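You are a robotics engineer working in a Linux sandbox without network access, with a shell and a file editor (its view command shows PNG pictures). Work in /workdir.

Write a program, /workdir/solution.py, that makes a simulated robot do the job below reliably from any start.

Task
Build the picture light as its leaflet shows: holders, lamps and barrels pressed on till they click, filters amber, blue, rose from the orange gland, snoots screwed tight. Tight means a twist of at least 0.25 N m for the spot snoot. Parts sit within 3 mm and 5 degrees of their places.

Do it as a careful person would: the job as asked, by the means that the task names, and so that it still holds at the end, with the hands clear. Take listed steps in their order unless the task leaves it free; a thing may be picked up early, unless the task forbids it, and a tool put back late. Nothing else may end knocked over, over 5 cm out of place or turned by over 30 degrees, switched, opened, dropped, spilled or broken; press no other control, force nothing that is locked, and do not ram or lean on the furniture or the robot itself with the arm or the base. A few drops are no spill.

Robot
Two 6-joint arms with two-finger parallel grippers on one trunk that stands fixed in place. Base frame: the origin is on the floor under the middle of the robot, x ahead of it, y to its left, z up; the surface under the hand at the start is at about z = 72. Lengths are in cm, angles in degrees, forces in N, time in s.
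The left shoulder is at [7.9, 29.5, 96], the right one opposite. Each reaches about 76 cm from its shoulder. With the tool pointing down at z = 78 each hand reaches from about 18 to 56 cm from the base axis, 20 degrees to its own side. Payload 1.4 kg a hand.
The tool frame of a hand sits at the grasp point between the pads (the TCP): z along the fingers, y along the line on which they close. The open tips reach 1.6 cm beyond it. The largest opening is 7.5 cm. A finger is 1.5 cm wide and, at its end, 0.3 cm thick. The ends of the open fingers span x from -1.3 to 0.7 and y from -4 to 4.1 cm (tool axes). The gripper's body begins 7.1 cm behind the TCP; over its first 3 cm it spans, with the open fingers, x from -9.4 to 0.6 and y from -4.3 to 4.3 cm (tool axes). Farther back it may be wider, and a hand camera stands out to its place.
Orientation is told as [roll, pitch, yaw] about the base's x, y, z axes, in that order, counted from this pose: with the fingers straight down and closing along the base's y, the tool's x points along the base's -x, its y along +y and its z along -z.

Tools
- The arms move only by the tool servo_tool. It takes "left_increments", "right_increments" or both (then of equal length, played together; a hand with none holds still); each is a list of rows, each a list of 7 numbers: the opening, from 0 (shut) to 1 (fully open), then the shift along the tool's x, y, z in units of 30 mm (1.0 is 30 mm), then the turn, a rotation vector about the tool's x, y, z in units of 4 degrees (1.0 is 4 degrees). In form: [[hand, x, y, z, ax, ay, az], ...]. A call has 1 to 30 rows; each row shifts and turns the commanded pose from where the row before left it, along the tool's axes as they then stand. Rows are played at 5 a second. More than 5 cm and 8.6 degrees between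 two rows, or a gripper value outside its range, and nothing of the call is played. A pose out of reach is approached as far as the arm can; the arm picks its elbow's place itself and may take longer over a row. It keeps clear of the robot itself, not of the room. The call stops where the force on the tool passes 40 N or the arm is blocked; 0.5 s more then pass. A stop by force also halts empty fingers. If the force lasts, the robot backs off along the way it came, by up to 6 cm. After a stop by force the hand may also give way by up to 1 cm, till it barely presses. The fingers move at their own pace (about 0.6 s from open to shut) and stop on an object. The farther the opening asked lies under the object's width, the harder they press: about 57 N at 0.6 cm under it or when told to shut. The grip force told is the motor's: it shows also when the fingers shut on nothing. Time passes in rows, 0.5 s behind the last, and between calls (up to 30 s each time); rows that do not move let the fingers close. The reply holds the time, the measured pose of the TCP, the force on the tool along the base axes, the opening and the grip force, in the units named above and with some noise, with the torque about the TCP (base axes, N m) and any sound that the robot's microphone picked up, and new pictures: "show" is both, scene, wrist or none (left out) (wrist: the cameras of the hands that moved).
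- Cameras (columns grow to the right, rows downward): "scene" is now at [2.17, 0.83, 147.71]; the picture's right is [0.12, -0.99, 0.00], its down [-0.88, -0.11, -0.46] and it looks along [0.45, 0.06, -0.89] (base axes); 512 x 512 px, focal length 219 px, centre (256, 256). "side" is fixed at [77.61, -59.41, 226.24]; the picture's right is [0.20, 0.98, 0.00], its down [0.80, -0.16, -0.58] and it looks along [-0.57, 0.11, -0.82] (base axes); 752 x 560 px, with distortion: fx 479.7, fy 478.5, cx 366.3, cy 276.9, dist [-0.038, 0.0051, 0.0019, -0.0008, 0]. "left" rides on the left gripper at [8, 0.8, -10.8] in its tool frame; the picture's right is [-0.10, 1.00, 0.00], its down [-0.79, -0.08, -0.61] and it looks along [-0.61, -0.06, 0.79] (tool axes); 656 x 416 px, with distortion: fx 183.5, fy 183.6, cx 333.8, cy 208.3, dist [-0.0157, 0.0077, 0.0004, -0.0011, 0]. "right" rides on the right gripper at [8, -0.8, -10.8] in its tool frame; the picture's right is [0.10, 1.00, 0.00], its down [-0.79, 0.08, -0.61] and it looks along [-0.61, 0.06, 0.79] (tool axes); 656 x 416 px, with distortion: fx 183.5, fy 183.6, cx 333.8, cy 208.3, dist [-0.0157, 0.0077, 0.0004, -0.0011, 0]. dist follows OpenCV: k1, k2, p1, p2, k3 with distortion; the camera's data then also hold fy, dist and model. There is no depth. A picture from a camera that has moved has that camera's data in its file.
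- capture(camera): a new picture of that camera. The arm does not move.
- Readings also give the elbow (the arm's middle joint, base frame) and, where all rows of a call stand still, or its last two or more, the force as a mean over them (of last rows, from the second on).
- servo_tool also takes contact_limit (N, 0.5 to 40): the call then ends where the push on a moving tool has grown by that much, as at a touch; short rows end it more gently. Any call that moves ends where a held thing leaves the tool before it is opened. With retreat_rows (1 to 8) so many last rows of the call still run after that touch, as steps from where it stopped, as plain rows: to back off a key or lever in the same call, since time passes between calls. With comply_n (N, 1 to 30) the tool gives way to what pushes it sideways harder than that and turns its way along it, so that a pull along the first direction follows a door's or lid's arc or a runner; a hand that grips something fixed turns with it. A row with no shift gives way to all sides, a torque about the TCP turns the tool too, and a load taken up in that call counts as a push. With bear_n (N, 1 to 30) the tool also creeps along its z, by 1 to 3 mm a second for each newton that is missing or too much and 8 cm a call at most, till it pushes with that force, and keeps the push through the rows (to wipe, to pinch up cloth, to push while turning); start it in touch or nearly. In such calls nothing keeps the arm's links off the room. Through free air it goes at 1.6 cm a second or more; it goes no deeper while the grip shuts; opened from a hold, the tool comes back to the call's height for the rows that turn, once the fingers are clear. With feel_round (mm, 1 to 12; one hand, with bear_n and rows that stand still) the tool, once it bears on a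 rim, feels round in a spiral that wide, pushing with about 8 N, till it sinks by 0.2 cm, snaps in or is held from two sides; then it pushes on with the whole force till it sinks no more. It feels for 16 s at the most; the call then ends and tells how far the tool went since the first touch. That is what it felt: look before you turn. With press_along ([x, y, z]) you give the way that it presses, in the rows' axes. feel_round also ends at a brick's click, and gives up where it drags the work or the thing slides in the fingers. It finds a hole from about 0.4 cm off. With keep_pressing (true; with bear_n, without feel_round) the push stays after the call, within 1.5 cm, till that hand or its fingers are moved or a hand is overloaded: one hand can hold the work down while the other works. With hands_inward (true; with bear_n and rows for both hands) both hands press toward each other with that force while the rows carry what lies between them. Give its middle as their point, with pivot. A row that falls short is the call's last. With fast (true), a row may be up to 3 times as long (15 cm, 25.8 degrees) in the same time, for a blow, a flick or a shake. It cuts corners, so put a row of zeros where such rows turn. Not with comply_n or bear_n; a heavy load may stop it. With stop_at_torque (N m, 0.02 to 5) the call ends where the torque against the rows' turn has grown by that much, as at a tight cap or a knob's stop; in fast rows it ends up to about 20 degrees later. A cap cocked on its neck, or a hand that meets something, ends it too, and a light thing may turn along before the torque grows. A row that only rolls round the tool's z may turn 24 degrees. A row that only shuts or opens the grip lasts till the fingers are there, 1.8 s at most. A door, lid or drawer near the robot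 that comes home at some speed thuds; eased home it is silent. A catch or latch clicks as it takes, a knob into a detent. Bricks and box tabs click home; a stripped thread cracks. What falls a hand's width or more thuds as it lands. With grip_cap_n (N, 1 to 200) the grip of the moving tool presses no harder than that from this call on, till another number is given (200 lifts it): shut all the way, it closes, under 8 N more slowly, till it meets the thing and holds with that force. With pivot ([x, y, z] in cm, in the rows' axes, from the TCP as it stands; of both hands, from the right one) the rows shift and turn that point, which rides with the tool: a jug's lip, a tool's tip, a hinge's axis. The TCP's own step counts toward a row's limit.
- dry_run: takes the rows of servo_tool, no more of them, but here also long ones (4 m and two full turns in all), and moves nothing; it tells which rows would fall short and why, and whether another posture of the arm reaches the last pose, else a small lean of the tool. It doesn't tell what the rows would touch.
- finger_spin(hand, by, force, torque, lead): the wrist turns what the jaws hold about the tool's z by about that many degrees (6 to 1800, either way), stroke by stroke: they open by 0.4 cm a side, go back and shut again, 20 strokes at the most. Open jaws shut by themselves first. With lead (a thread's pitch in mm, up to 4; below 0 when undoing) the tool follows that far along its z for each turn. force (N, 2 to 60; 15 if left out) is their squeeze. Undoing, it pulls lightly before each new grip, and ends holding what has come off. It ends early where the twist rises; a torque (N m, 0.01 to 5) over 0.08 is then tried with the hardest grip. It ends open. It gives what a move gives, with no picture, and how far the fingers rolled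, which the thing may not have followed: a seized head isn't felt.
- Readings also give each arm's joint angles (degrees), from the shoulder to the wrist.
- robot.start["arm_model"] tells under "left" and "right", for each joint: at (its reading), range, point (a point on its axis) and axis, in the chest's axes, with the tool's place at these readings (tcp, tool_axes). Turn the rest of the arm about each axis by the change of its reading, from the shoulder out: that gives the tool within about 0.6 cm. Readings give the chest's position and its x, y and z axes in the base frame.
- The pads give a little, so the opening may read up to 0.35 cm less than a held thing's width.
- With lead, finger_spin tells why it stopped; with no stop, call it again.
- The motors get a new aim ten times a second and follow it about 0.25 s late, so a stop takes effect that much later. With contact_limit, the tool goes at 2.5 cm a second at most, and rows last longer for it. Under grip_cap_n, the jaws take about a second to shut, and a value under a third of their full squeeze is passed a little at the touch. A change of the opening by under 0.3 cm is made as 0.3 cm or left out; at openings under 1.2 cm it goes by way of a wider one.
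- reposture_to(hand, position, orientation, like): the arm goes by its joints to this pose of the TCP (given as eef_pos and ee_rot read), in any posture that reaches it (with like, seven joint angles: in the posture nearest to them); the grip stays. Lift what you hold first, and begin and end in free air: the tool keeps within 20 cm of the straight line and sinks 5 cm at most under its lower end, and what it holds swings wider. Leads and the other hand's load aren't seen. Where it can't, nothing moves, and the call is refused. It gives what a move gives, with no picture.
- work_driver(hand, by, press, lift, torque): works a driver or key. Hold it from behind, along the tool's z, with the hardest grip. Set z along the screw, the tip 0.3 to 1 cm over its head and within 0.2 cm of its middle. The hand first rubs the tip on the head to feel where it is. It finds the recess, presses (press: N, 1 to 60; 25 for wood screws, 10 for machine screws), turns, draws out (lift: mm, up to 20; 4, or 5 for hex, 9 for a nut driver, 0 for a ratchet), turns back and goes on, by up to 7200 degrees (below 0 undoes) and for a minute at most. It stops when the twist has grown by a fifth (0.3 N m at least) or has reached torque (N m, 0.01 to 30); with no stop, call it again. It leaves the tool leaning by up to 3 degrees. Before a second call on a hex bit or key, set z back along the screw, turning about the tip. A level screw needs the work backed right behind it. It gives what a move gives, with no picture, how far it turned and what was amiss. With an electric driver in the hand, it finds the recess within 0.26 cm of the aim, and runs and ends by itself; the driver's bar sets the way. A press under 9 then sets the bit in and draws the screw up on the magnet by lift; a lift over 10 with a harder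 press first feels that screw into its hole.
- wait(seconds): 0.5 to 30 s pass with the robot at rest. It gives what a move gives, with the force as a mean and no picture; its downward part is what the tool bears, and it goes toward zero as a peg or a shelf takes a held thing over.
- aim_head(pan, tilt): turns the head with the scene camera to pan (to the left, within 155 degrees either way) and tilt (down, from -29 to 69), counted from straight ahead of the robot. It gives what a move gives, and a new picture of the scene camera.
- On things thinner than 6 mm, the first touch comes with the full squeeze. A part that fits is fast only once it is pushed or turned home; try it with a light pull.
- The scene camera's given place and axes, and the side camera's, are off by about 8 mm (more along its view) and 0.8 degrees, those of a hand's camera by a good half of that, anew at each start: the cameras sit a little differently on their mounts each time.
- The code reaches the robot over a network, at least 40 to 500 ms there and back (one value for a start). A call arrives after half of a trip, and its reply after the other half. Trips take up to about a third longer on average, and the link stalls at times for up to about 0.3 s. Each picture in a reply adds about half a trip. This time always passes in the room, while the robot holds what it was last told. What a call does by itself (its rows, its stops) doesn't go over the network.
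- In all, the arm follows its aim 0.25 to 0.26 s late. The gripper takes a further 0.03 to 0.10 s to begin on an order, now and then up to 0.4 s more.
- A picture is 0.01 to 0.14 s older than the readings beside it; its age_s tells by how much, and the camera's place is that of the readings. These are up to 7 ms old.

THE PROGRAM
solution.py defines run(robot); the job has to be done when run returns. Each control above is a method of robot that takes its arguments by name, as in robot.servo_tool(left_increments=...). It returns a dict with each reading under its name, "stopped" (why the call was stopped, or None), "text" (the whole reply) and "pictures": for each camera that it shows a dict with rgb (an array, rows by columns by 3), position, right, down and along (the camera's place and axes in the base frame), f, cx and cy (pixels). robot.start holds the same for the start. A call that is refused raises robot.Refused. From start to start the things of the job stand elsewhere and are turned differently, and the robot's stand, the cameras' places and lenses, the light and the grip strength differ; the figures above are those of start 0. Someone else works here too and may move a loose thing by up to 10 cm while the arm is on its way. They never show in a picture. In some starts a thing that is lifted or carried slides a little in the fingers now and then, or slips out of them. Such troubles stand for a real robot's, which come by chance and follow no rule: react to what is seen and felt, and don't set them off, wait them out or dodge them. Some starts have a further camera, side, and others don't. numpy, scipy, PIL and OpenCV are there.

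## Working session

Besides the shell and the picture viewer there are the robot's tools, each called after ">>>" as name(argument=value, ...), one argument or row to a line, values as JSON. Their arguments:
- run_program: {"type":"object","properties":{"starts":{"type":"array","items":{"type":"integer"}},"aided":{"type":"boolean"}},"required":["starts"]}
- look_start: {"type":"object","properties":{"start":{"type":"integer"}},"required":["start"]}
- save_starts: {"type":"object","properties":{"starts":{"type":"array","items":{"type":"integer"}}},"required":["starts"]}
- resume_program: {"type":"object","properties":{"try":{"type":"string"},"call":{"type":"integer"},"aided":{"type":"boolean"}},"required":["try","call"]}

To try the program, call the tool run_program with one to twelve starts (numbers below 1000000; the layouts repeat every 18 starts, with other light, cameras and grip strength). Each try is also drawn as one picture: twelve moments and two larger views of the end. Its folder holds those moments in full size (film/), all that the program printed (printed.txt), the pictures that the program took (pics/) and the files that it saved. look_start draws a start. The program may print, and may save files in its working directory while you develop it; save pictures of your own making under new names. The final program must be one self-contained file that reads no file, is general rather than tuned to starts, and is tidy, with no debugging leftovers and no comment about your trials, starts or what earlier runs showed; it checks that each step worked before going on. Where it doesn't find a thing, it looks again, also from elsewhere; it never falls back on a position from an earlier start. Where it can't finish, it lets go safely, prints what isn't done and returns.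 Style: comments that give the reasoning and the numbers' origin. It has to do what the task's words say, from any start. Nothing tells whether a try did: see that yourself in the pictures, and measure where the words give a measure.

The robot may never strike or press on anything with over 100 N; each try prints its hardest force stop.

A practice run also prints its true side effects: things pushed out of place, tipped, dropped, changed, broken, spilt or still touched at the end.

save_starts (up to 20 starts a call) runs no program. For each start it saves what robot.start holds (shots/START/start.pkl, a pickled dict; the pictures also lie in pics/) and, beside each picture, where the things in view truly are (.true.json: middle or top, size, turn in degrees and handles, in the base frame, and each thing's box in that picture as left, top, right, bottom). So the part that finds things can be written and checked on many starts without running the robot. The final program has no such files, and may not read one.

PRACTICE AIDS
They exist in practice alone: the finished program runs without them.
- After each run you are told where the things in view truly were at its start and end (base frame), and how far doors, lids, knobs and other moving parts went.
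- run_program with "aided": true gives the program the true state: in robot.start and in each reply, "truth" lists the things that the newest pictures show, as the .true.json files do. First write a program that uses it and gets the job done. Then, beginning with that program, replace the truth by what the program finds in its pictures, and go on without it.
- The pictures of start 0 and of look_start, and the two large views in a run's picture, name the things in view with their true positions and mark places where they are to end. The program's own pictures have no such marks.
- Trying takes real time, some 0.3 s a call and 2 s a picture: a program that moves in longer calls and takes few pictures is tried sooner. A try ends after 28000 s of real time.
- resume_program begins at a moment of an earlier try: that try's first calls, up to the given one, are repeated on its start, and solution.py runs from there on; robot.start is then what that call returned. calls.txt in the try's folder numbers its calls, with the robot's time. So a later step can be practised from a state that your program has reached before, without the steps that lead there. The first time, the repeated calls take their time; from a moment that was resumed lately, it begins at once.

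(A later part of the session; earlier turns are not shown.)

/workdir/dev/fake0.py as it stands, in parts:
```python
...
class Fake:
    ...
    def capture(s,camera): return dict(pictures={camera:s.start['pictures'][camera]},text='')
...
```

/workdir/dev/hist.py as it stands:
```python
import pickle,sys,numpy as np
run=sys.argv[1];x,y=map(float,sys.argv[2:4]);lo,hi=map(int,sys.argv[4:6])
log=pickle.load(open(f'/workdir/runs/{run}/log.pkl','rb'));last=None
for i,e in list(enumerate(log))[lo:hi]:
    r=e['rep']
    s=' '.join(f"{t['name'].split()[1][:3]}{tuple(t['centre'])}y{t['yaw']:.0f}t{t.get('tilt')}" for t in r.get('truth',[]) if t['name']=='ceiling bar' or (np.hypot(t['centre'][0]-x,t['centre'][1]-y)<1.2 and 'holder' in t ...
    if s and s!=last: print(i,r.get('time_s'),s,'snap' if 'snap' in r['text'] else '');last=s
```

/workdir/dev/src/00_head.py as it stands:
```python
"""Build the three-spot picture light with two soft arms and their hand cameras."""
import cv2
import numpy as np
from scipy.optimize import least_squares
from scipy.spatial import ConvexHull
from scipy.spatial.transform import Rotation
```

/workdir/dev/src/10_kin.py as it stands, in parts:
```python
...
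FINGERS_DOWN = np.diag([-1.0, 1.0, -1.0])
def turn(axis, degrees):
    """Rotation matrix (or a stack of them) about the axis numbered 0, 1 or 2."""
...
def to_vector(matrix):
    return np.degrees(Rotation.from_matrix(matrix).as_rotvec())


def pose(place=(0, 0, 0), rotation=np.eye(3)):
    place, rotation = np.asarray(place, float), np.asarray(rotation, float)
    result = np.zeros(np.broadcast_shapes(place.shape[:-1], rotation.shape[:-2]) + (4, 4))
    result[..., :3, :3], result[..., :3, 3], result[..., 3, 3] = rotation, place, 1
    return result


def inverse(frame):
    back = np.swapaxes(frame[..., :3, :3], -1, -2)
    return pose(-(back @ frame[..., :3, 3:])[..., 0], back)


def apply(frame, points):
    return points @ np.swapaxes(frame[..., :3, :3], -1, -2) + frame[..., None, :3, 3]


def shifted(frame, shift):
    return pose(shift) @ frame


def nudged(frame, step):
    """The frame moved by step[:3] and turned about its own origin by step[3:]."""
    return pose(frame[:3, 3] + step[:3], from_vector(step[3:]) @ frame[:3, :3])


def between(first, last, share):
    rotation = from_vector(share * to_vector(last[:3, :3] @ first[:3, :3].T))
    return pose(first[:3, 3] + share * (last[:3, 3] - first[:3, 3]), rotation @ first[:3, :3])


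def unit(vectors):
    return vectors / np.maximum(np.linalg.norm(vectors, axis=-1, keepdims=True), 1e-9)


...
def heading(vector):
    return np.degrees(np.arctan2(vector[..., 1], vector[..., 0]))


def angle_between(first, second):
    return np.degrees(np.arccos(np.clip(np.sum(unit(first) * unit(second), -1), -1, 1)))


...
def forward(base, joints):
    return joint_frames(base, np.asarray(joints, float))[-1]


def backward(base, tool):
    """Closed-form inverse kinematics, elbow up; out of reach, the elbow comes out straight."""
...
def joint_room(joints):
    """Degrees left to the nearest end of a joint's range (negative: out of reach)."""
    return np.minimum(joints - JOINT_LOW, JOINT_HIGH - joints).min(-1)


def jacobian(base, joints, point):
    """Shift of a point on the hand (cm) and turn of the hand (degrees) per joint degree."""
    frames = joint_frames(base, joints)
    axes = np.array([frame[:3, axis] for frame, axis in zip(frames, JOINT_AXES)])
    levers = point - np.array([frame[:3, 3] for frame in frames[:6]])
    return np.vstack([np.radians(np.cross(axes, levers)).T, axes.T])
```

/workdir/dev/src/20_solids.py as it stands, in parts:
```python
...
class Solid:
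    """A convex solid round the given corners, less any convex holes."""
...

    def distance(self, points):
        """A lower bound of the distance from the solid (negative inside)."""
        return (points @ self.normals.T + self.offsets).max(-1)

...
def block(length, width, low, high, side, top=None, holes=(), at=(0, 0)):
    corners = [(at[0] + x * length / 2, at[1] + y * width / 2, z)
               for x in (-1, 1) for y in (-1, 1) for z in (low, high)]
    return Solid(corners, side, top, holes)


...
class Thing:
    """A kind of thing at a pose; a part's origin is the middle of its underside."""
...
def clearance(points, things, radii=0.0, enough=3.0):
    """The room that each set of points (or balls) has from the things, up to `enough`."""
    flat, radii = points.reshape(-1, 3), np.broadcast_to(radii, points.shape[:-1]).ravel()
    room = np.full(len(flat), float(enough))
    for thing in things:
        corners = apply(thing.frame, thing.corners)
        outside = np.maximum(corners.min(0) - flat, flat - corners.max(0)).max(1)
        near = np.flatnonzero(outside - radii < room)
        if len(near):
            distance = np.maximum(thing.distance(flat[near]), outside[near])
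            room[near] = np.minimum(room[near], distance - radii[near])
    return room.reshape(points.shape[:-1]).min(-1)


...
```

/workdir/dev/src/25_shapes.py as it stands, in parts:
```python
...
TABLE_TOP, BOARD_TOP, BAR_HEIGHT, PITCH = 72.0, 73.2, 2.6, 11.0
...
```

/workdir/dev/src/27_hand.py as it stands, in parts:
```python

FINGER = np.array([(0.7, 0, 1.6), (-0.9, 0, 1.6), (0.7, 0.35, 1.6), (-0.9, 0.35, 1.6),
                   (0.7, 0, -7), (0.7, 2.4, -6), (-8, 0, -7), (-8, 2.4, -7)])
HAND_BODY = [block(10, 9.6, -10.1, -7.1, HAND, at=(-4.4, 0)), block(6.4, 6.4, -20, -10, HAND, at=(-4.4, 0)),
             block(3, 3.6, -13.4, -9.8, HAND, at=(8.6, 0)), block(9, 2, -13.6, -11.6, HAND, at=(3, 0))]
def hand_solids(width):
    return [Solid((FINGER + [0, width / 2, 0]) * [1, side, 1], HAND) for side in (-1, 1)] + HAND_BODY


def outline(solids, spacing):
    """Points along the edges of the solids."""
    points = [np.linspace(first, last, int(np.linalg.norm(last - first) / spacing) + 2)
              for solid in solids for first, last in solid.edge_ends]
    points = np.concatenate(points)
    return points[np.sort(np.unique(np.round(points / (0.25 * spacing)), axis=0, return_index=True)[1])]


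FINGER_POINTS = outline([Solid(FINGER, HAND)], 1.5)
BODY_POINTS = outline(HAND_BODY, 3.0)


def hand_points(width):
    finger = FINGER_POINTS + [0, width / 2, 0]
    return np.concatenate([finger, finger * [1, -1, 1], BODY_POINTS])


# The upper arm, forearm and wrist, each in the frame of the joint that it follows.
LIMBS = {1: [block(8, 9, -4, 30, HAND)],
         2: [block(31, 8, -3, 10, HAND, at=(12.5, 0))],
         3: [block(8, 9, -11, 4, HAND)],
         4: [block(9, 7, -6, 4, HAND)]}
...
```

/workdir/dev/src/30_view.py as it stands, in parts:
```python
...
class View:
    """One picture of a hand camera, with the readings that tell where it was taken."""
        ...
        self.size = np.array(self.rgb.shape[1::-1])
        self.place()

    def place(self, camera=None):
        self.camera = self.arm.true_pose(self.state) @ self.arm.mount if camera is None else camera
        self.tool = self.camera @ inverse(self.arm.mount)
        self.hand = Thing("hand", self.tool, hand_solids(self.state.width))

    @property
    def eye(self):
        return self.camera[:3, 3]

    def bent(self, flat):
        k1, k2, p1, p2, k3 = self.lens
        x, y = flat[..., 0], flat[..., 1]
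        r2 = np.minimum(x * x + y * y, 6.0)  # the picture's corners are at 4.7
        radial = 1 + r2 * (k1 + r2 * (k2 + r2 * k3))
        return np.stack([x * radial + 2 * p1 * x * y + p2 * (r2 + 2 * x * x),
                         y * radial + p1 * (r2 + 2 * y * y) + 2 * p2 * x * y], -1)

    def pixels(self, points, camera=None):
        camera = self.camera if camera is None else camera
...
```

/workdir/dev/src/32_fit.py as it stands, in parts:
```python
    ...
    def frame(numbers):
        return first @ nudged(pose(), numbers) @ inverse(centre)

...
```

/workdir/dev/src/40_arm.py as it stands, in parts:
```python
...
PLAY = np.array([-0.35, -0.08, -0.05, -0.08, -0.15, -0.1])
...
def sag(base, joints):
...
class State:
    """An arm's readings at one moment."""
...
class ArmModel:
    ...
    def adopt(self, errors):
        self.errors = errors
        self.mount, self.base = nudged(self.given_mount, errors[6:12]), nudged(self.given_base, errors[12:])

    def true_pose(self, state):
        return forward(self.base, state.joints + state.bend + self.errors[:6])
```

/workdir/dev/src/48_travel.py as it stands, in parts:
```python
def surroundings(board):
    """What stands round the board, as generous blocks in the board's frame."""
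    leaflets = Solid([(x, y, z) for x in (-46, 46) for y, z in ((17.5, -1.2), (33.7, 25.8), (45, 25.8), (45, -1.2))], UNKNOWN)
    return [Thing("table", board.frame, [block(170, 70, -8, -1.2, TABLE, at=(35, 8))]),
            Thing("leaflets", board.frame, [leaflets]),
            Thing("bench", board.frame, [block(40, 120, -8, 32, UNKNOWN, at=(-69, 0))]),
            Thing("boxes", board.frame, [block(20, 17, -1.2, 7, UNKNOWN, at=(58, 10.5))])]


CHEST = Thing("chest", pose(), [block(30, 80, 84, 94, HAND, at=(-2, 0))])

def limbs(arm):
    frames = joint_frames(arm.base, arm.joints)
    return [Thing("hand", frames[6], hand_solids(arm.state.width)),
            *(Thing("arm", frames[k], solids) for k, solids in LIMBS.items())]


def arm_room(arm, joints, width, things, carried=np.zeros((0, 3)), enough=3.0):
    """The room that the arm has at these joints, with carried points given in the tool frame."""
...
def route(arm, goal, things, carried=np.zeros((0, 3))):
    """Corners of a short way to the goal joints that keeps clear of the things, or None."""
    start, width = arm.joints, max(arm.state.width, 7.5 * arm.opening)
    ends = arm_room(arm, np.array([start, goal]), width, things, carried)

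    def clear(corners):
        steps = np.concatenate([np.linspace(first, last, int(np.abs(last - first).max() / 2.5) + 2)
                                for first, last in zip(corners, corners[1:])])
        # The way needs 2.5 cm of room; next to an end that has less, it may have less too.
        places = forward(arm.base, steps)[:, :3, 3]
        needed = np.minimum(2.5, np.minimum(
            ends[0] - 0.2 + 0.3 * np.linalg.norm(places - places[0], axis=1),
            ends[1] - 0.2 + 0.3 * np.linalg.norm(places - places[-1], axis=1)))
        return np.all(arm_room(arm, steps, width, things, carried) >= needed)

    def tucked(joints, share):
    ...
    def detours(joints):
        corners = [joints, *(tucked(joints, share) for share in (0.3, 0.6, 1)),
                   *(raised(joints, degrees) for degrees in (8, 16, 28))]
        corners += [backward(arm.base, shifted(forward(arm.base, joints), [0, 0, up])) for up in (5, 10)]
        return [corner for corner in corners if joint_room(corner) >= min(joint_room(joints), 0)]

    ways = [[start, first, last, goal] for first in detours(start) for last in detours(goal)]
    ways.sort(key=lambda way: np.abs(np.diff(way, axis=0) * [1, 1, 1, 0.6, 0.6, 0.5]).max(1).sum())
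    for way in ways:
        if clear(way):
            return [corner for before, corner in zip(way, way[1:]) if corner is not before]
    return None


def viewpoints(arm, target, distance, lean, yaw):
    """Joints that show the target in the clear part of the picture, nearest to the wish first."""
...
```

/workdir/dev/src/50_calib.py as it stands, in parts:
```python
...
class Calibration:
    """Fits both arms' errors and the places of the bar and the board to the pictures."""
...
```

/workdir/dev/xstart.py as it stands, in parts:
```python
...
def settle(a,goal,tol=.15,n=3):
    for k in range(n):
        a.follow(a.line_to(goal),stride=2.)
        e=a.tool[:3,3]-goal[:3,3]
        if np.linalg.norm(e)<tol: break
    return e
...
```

```bash
cd /workdir
cd dev/src; cat > 45_motion.py <<'E'

# How far a joint that has slid comes to rest short of its aim (degrees), and the motors'
# springs (N m a degree). Both were measured; the springs by pressing on the board.
FRICTION = np.array([0.33, 1.15, 1.0, 0.75, 0.6, 0.65])
SPRINGS = np.radians([80, 80, 80, 10, 10, 10])


class Trouble(Exception):
    """A step did not go as planned; the caller looks again and plans anew."""


class Arm(ArmModel):
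    """An arm that is told true poses: it allows for the readings' errors and for friction."""

    def __init__(self, robot, side):
        super().__init__(side, robot.start)
        self.robot, self.aim, self.opening, self.other, self.held = robot, None, FULL_OPENING, None, None
        self.outward = 1 if side == "left" else -1
        self.read(robot.start)

    def read(self, reply):
        self.reply, self.state = reply, State(self.side, self.given_base, reply, self.aim)

    @property
    def joints(self):
        return self.state.joints + self.state.bend + self.errors[:6]

    @property
    def tool(self):
        return forward(self.base, self.joints)

    def call(self, control, **arguments):
        reply = getattr(self.robot, control)(**arguments)
        self.read(reply)
        self.other.read(reply)
        return reply

    def forget_aim(self):
        """Where the commanded pose is not known, make it the read one."""
        self.aim = self.state.read
        self.call("reposture_to", hand=self.side, position=self.reply[self.side + "_eef_pos"],
                  orientation=self.reply[self.side + "_ee_rot"])

    def trust(self, view):
        """Shift the model so that it has the hand where this fitted view has it."""
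        self.base = view.tool @ inverse(self.true_pose(view.state)) @ self.base

    def lead(self, joints, point, push, twist=0.0):
        """How far ahead to aim the joints to push down at a point (N) and twist about it (N m)."""
        slopes = jacobian(self.base, joints, point)
        return (-push * np.degrees(slopes[2]) / 100 + twist * slopes[5]) / SPRINGS

    def aims_along(self, path, stride, push=0.0):
        """The angles to command so that the true joints go through the path's corners."""
        corners = [self.joints, *path]
        steps = [corners[0]]
        for first, last in zip(corners, corners[1:]):
            tools = forward(self.base, np.linspace(first, last, 9))
            length = np.linalg.norm(np.diff(tools[:, :3, 3], axis=0), axis=1).max()
            angle = np.linalg.norm(to_vector(tools[1:, :3, :3] @ inverse(tools[:-1])[:, :3, :3]), axis=1).max()
            count = int(np.ceil(8 * max(length / stride, angle / (2 * stride), 1e-3)))
            steps.extend(np.linspace(first, last, count + 1)[1:])
        aims, ahead, resting = [], np.zeros(6), steps[0]
        for step in steps[1:]:
            # A joint that is to move is aimed ahead by its friction; the others rest.
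            moving = np.abs(step - resting) > 0.1
            ahead = np.where(moving, FRICTION * np.sign(step - resting), ahead)
            resting = np.where(moving, step, resting)
            lead = ahead + self.lead(step, forward(self.base, step)[:3, 3], push)
            aims.append(step - self.errors[:6] - sag(self.base, step) - PLAY * np.clip(lead, -1, 1) + lead)
        return np.array(aims)

    def row(self, first, last):
        step = inverse(first) @ last
        return np.r_[self.opening / FULL_OPENING, step[:3, 3] / 3, to_vector(step[:3, :3]) / 4].tolist()

    def allows(self, path):
        """Ask the robot whether it would go this way, or stop short of its own body."""
        aims = self.aims_along(path, 4.0)
        chosen = np.unique(np.linspace(0, len(aims) - 1, 30).round().astype(int))
        poses = [self.aim, *forward(self.given_base, aims[chosen])]
        rows = [self.row(first, last) for first, last in zip(poses, poses[1:])]
        return "fall short" not in self.robot.dry_run(**{self.side + "_increments": rows})["text"]

    def send(self, aims, rest, **options):
        """Command these angles one after the other, then rest some rows for the arm to settle."""
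        poses = [self.aim]
        for aim in forward(self.given_base, np.reshape(aims, (-1, 6))):
            first, step = poses[-1], inverse(poses[-1]) @ aim
            # A row may be 5 cm and 8.6 degrees long.
            count = int(max(np.linalg.norm(step[:3, 3]) / 4.8, np.linalg.norm(to_vector(step[:3, :3])) / 8.4)) + 1
            poses += [between(first, aim, (k + 1) / count) for k in range(count)]
        poses += poses[-1:] * rest
        for first in range(0, len(poses) - 1, 30):
            batch = poses[first:first + 31]
            self.aim = batch[-1]
            rows = [self.row(before, after) for before, after in zip(batch, batch[1:])]
            reply = self.call("servo_tool", **{self.side + "_increments": rows}, **options)
            if reply["stopped"] or "out of reach" in reply["text"]:
                # Either leaves the commanded poses of both arms elsewhere than they were sent.
                self.forget_aim()
                self.other.forget_aim()
                raise Trouble(reply["stopped"] or "a pose was out of reach")
        return reply

    def follow(self, path, stride=4.0, rest=3, push=0.0, **options):
        """Go through these true joint angles, `stride` cm a row."""
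        return self.send(self.aims_along(path, stride, push), rest, **options)

    def line_to(self, *goals):
        """The joints along straight lines from the tool through the goals."""
        tools = [self.tool]
        for goal in goals:
            first, count = tools[-1], int(np.linalg.norm(goal[:3, 3] - tools[-1][:3, 3]) / 1.5) + 1
            tools += [between(first, goal, (k + 1) / count) for k in range(count)]
        path = backward(self.base, np.array(tools[1:]))
        if joint_room(path).min() < -4:
            raise Trouble("a straight way leaves the arm's reach")
        return list(path)

    def grip(self, opening, force=200):
        self.opening = min(opening, FULL_OPENING)
        return self.send([], 4, grip_cap_n=force)

    def view(self):
        return View(self, self.robot.capture(camera=self.side)["pictures"][self.side], self.state)


def leaning(arm, place, lean, yaw):
    """The tool at a place, turned by yaw and leaning away from the arm's base."""
    out = turn(2, heading(place - arm.base[:3, 3]))
    return pose(place, out @ turn(1, -lean) @ out.T @ turn(2, yaw) @ FINGERS_DOWN)
E
python3 - <<'E'
import re
p='/workdir/dev/src/27_hand.py';s=open(p).read()
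s=s.replace("\nFINGER = np.array(","\nFULL_OPENING = 7.5\nFINGER = np.array(")
s=s.replace('''FINGER_POINTS = outline([Solid(FINGER, HAND)], 1.5)
BODY_POINTS = outline(HAND_BODY, 3.0)


def hand_points(width):
    finger = FINGER_POINTS + [0, width / 2, 0]
    return np.concatenate([finger, finger * [1, -1, 1], BODY_POINTS])
''','''FINGER_POINTS = outline([Solid(FINGER, HAND)], 1.5)
# Besides the edges, the body's face between the fingers, which a part could poke into.
BODY_POINTS = np.concatenate([outline(HAND_BODY, 3.0), [(x, y, -7.1) for x in (-6, -3) for y in (-1.6, 1.6)]])


def finger_points(width):
    finger = FINGER_POINTS + [0, width / 2, 0]
    return np.concatenate([finger, finger * [1, -1, 1]])


def hand_points(width):
    return np.concatenate([finger_points(width), BODY_POINTS])
''')
open(p,'w').write(s)
p='/workdir/dev/src/20_solids.py';s=open(p).read()
s=s.replace('''    for thing in things:
        corners = apply(thing.frame, thing.corners)
        outside = np.maximum(corners.min(0) - flat, flat - corners.max(0)).max(1)
''','''    span = enough + radii.max(initial=0)
    low, high = flat.min(0, initial=np.inf) - span, flat.max(0, initial=-np.inf) + span
    for thing in things:
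        corners = apply(thing.frame, thing.corners)
        if np.any(corners.min(0) > high) or np.any(corners.max(0) < low):
            continue
        outside = np.maximum(corners.min(0) - flat, flat - corners.max(0)).max(1)
''')
s=s.replace('''    def distance(self, points):
        local = (points - self.frame''','''    @property
    def middle(self):
        return (self.frame @ np.r_[(self.corners.min(0) + self.corners.max(0)) / 2, 1])[:3]

    def distance(self, points):
        local = (points - self.frame''')
open(p,'w').write(s)
p='/workdir/dev/src/48_travel.py';s=open(p).read()
s=s.replace("max(arm.state.width, 7.5 * arm.opening)","max(arm.state.width, arm.opening)")
s=s.replace('''    return [Thing("table", board.frame, [block(170, 70, -8, -1.2, TABLE, at=(35, 8))]),
            Thing("leaflets"''','''    return [Thing("leaflets"''')
s=s.replace('''

def limbs(arm):''','''# The robot will not take a hand nearer to its trunk than this block lets these balls
# (centre in the tool frame, radius) come; both were fitted to what dry_run answers.
TRUNK = Thing("trunk", pose(), [block(25.4, 81, 0, 85.1, HAND)])
HAND_BALLS = np.array([[-2.4, 2.1, -4.7, 8.3], [-2.4, -2.1, -4.7, 8.3], [-6.2, 0, -16.5, 6.2], [11.6, 0, -12.9, 2.2]])


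def trunk_room(arm, joints):
    centres = apply(forward(arm.given_base, joints - arm.errors[:6]), HAND_BALLS[:, :3])
    beyond = np.abs(centres) - TRUNK.corners.max(0)
    return (np.linalg.norm(np.maximum(beyond, 0), axis=-1) - HAND_BALLS[:, 3]).min(-1)


def limbs(arm):''')
s=s.replace('''        return np.all(arm_room(arm, steps, width, things, carried) >= needed)
''','''        return (trunk_room(arm, steps).min() >= min(trunk_room(arm, steps[[0, -1]]).min() - 0.3, 1)
                and np.all(arm_room(arm, steps, width, things, carried) >= needed) and arm.allows(corners[1:]))
''')
s=s.replace('''    for way in ways:
        if clear(way):
            return [corner for before, corner in zip(way, way[1:]) if corner is not before]
    return None
''','''    for way in ways:
        way = [start, *(corner for before, corner in zip(way, way[1:]) if corner is not before)]
        if clear(way):
            return way[1:]
    raise Trouble("no clear way leads there")
''').replace('keeps clear of the things, or None."""','keeps clear of the things."""')
open(p,'w').write(s)
E
cat > 55_bench.py <<'E'

# ---------------------------------------------------------------------------
# What is known of the bench, and moving among the things on it
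# ---------------------------------------------------------------------------

class Bench:
    """The arms, the bar with what is built on it, and the loose parts."""

    def __init__(self, robot):
        self.arms = left, right = Arm(robot, "left"), Arm(robot, "right")
        left.other, right.other = right, left
        self.calibration = Calibration(self.arms)
        self.bar, self.board = self.calibration.bar, self.calibration.board
        self.table = Thing("table", pose(), [block(90, 200, 64, TABLE_TOP, TABLE, at=(50, 0))])
        self.stations = [{}, {}, {}]  # for each slot of the bar, its parts by kind
        self.loose = []
        self.around = []  # what else must not be touched

    @property
    def built(self):
        return [part for station in self.stations for part in station.values()]

    def scene(self, *but):
        """All that the cameras are expected to see, but for the things named."""
        things = [self.table, self.board, self.bar, *self.built, *self.loose]
        return [thing for thing in things if not any(thing is other for other in but)]

    def obstacles(self, arm, *but):
        return [*self.scene(*but), *self.around, CHEST, *limbs(arm.other)]

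    def travel(self, arm, joints, rest=3, *but):
        """Take the arm, with what it holds, round everything to these joints."""
        self.clear_away(arm.other)
        carried = np.zeros((0, 3)) if arm.held is None else apply(arm.held.grip, arm.held.corners[::3])
        arm.follow(route(arm, joints, self.obstacles(arm, *but), carried), 4.0 if arm.held is None else 3.0, rest)

    def clear_away(self, arm):
        """Park the arm at its own side, high enough for the other one to pass."""
        parked = np.array([30.0 * arm.outward, -22, 106, 75, 0, 0])
        if np.abs(arm.joints - parked).max() > 6:
            arm.adopt(arm.errors)
            arm.follow(route(arm, parked, self.obstacles(arm)), rest=0)

    def look_at(self, arm, target, distance, lean, yaw):
        """A picture of the target from about the wished side, or None if there is no way to take one."""
        self.clear_away(arm.other)
        arm.adopt(arm.errors)
        choices = viewpoints(arm, np.array(target, float), distance, lean, yaw)[:200]
        roomy = (arm_room(arm, choices, FULL_OPENING, self.obstacles(arm)) >= 2.5) & (trunk_room(arm, choices) > 1)
        for joints in choices[roomy][:4]:
            try:
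                self.travel(arm, joints)
                return arm.view()
            except Trouble:
                continue
        return None
E
cat > 60_plan.py <<'E'

# ---------------------------------------------------------------------------
# Planning: which hand takes a part how, and whether it must be put down on the way
# ---------------------------------------------------------------------------

# grip:  height on the part's axis at which it is held, and how far down the pads that lies
# width: what the fingers read there
# socket, seat: the part that takes it, and its own underside's height in that part's frame
# entry: how far above its seat its end meets the socket's rim
# tilt:  degrees that its top leans away from the arm as it enters. With one edge low it
#        finds the rim from twice as far off; a peg and a ring need opposite edges low.
# leans: the hand's least and greatest lean at the seat, from the part's axis. Between them
#        the camera sees the socket past the part, and the lamp's plug under its reflector.
Kind = namedtuple("Kind", "grip width socket seat entry tilt leans")
FILTER = Kind((1.0, 1.1), 4.6, "barrel", 4.35, 0.6, -5, (0, 40))
KINDS = {"holder": Kind((4.5, 0.6), 4.9, "bar", 1.45, 1.15, -4, (0, 50)),
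         "lamp": Kind((3.25, 0.4), 3.38, "holder", 5.05, 0.9, -3, (25, 50)),
         "barrel": Kind((3.6, 0.4), 4.88, "holder", 5.0, 0.95, 5, (10, 50)),
         "amber": FILTER, "blue": FILTER, "rose": FILTER,
         "snoot": Kind((1.4, 0.6), 5.55, "barrel", 3.8, 1.15, 4, (10, 45))}
KEYED = ("holder", "lamp")  # their plugs are oblong, and go in either way round
# The ways in which a part rests: tilt of its axis, turn about that axis, and the risk
# (as a cost) that it falls over or rolls when it is put down so.
RESTS = {"holder": [(0, 0, 3), (68, 90, 0), (92, 0, 0.5), (180, 0, 1)],
         "lamp": [(0, 0, np.inf), (68, 90, 1), (68, 0, np.inf), (180, 0, 1)],
         "barrel": [(0, 0, 0), (90, 0, 3), (180, 0, 1)], "snoot": [(0, 0, 0), (90, 0, 4), (180, 0, 1)],
         **{colour: [(0, 0, 0), (90, 0, 6), (180, 0, 1)] for colour in ("amber", "blue", "rose")}}
APPROACH = 6.0  # cm that the hand comes straight along its fingers
PUTTING_DOWN = 2.5  # the cost of one more grasp, against that of a cramped one


def resting(kind, tilt, roll):
    """The part's pose when it rests on the plane z = 0 with its middle over the origin."""
    part = Thing(kind, pose(rotation=turn(1, tilt) @ turn(2, roll)))
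    return shifted(part.frame, -np.r_[part.middle[:2], apply(part.frame, part.corners)[:, 2].min()])


def holds(kind, leans=np.arange(-175, 180, 10), azimuths=np.arange(0, 360, 10)):
    """The ways to hold a part across its axis, as poses of the part in the tool frame."""
    azimuth, lean = (grid.ravel() for grid in np.meshgrid(azimuths, leans))
    axes = turn(2, azimuth) @ turn(1, -lean) @ FINGERS_DOWN
    height, depth = KINDS[kind].grip
    grips = inverse(pose(height * Z - axes @ [-0.3, 0, depth], axes))  # the pads' middle is at x = -0.3
    # No wider piece of the part, such as a holder's foot, may come between the fingers.
    hand = Thing("hand", pose(), hand_solids(KINDS[kind].width + 0.3))
    return grips[clearance(apply(grips, Thing(kind, pose()).corners), [hand]) > 0]


def lean_of(grips):
    """The hand's lean from the part's axis, positive where it lowers the camera."""
    return np.degrees(np.arctan2(-grips[..., 0, 2], -grips[..., 2, 2]))


def cramp(bench, arm, tools, opening, but, rise):
    """How risky it is to work at these tool poses, come in along the fingers and rise (inf: impossible)."""
    costs = np.full(len(tools), np.inf)
    live = np.flatnonzero(tools[:, 2, 2] < -0.45)  # leaning further, the hand's body meets the board
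    poses = np.stack([tools[live], tools[live] @ pose([0, 0, -APPROACH / 2]), tools[live] @ pose([0, 0, -APPROACH]),
                      shifted(tools[live], [0, 0, rise])], 1)
    joints = backward(arm.base, poses)
    reach, trunk = joint_room(joints).min(1), trunk_room(arm, joints).min(1)
    kept = (reach > 0) & (trunk > 0.3)
    live, poses, joints, reach, trunk = (values[kept] for values in (live, poses, joints, reach, trunk))
    if not len(live):
        return costs
    floors = [bench.table, bench.board]
    others = [*bench.scene(*but, *floors), *bench.around, CHEST]
    fingers = apply(poses[:, :3], finger_points(opening))
    # The fingers come to within 2 mm of where they are sent; the body's model is rougher.
    room = np.minimum(clearance(fingers, others).min(1),
                      clearance(apply(poses[:, :3], BODY_POINTS), floors + others).min(1) - 0.3)
    floor = clearance(fingers[:, 0], floors)
    tilt = angle_between(poses[:, 0, :3, 2], -Z)
    cost = (4 * np.exp(-room / 0.5) + 0.7 * np.exp(-floor / 0.3) + 2 * np.exp(-reach / 5) + np.exp(-trunk)
            + (tilt / 60)**2 + (joints[:, 0, 4] / 60)**2 + (joints[:, 0, 5] / 200)**2)
    costs[live] = np.where((room > 0.15) & (floor > 0), cost, np.inf)
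    return costs


def pick_opening(kind):
    return min(KINDS[kind].width + 2.2, FULL_OPENING)


def seat_of(bench, kind, slot):
    """Where the part belongs: upright in its socket as that now stands."""
    socket = bench.bar.frame @ pose([(slot - 1) * PITCH, 0, 0]) if kind == "holder" else \
        bench.stations[slot][KINDS[kind].socket].frame
    place = socket[:3, 3] + socket[:3, 2] * KINDS[kind].seat
    return pose(place, turn(2, heading(socket[:3, 0])))


def tilted(arm, kind, frame):
    """The frame with the tilt that this kind of part has as it enters."""
    across = unit(np.cross(Z, frame[:3, 3] - arm.base[:3, 3]))
    return nudged(frame, np.r_[0, 0, 0, KINDS[kind].tilt * across])


def seat_costs(bench, arm, kind, slot, grips):
    """For each grip, the cost of mounting the part with it, and the part's turn that gives it."""
    least, most = KINDS[kind].leans
    lean = lean_of(grips)
    usable = np.flatnonzero((lean > least - 1) & (lean < most + 1))
    turns = np.arange(0, 360, 180 if kind in KEYED else 10)
    seats = seat_of(bench, kind, slot) @ pose(rotation=turn(2, turns))
    entries = np.array([tilted(arm, kind, shifted(seat, [0, 0, KINDS[kind].entry])) for seat in seats])
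    own, costs = bench.stations[slot].values(), np.full((len(grips), len(turns)), np.inf)
    # A round part's grips differ only in their lean, so one of each is worked out.
    _, first, same = np.unique((lean if kind not in KEYED else np.arange(len(grips)))[usable].round(1),
                               return_index=True, return_inverse=True)
    if len(usable):
        tools = [(frames @ inverse(grips[usable[first]])[:, None]).reshape(-1, 4, 4) for frames in (seats, entries)]
        worst = np.maximum(*(cramp(bench, arm, poses, KINDS[kind].width + 1.4, own, rise)
                             for poses, rise in zip(tools, (2, 5 if kind == "barrel" else 2))))
        costs[usable] = worst.reshape(len(first), -1)[same]
    # The lower the camera, the less it tells of how far off the socket is.
    costs += (np.maximum(lean - 25, 0) / 14)[:, None]**2
    return costs.min(1), turns[costs.argmin(1)]


def free_spots(bench, but, count=14):
    """Places on the bare board with the most room round them, some way apart."""
    local = np.stack(np.meshgrid(np.arange(-36, 29, 1.5), np.arange(-11, 11.1, 1.5), [0.5]), -1).reshape(-1, 3)
    spots = apply(bench.board.frame, local)
    racks = Thing("racks", bench.board.frame, bench.board.solids[1:])
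    room = clearance(spots[:, None], [racks, *bench.scene(*but, bench.table, bench.board)], enough=7)
    room -= 0.01 * np.hypot(spots[:, 0] - 36, spots[:, 1] / 2)  # rather where both hands work at ease
    chosen = []
    while len(chosen) < count and room.max() > 3.4:
        chosen.append(spots[room.argmax()] - 0.5 * Z)
        room[np.linalg.norm(spots - chosen[-1], axis=1) < 5] = 0
    return chosen


class Plan:
    """The cost still to come of holding a part with each arm and grip, on its way to a slot."""

    def __init__(self, bench, part, slot, grips):
        self.bench, self.part, self.grips = bench, part, grips
        seats = [seat_costs(bench, arm, part.kind, slot, grips) for arm in bench.arms]
        self.mounting, self.turns = (np.array(column) for column in zip(*seats))
        self.costs, self.stops, self.via = self.mounting.copy(), [], np.full(self.mounting.shape, -1)

    def handling(self, frames):
        """The cost of taking or leaving the part at these poses: by pose, arm and grip."""
        tools = frames[:, None] @ inverse(self.grips)
        # The fingers must close level, or one of them would have to go under the part.
        level = np.abs(tools[..., 2, 1]) < 0.12 + 0.3 * (np.abs(frames[:, 2, 2:3]) > 0.85)
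        costs = np.full((len(frames), 2, len(self.grips)), np.inf)
        for k, arm in enumerate(self.bench.arms):
            costs[:, k][level] = cramp(self.bench, arm, tools[level], pick_opening(self.part.kind), [self.part], 4)
        return costs

    def allow_stops(self):
        """Add the ways by which the part is put down and taken anew, up to twice."""
        kind, frames, risks = self.part.kind, [], []
        for tilt, roll, risk in RESTS[kind]:
            headings = [0] if kind not in KEYED and tilt in (0, 180) else np.arange(0, 360, 20)
            rests = pose(rotation=turn(2, np.array(headings))) @ resting(kind, tilt, roll)
            if risk < np.inf and (tilt != 180 or kind not in KEYED):
                frames += [shifted(rests, spot) for spot in free_spots(self.bench, [self.part])]
                risks += [risk] * (sum(map(len, frames)) - len(risks))
        if not frames:
            return
        self.stops, handling = np.concatenate(frames), np.concatenate([self.handling(some) for some in frames])
        for _ in range(2):
            onward = (handling + self.costs).min((1, 2)) + risks + PUTTING_DOWN
            through = handling + onward[:, None, None]
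            better = through.min(0) < self.costs
            self.costs, self.via = np.where(better, through.min(0), self.costs), np.where(better, through.argmin(0), self.via)

    def picks(self):
        """The whole cost of beginning with each arm and grip, where the part now lies."""
        return self.handling(self.part.frame[None])[0] + self.costs
E
sed -i 's/^import cv2/from collections import namedtuple\n\nimport cv2/' 00_head.py; cat 00_head.py
```

```text
"""Build the three-spot picture light with two soft arms and their hand cameras."""
from collections import namedtuple

import cv2
import numpy as np
from scipy.optimize import least_squares
from scipy.spatial import ConvexHull
from scipy.spatial.transform import Rotation
```

```bash
cd /workdir; ls; ls dev dev/src; wc -l dev/src/*
```

```text
dev
pics
runs
shots
solution.py
start0
dev:
alltruth.pkl
alltruth.py
ba.pkl
ba.py
base0.py
base1.py
base2.py
cloud.npy
edges_all.pkl
fake0.py
fitarm.py
free_all.pkl
geo1.pkl
geo1.py
hist.py
kin.py
lagfit.py
lay.py
lay2.py
lib.py
m.png
m2.png
main_survey.py
mk.sh
mont.py
ortho.py
scenes0.png
scenes1.png
sfm.py
shapes_fit.py
src
stiff.py
t1.py
t10.py
t11.py
t12.py
t13.py
t14.py
t15.py
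t16.py
t17.py
t18.py
t19.py
t2.py
t20.py
t3.py
t4.py
t5.py
t6.py
t7.py
t8.py
t9.py
tagm.py
tracks.pkl
xbase.py
xpick.py
xstart.py

dev/src:
00_head.py
10_kin.py
20_solids.py
25_shapes.py
27_hand.py
30_view.py
32_fit.py
40_arm.py
45_motion.py
48_travel.py
50_calib.py
55_bench.py
60_plan.py
    9 dev/src/00_head.py
  133 dev/src/10_kin.py
  137 dev/src/20_solids.py
   28 dev/src/25_shapes.py
   40 dev/src/27_hand.py
  147 dev/src/30_view.py
   37 dev/src/32_fit.py
   62 dev/src/40_arm.py
  132 dev/src/45_motion.py
   85 dev/src/48_travel.py
  135 dev/src/50_calib.py
   56 dev/src/55_bench.py
  173 dev/src/60_plan.py
 1174 total
```

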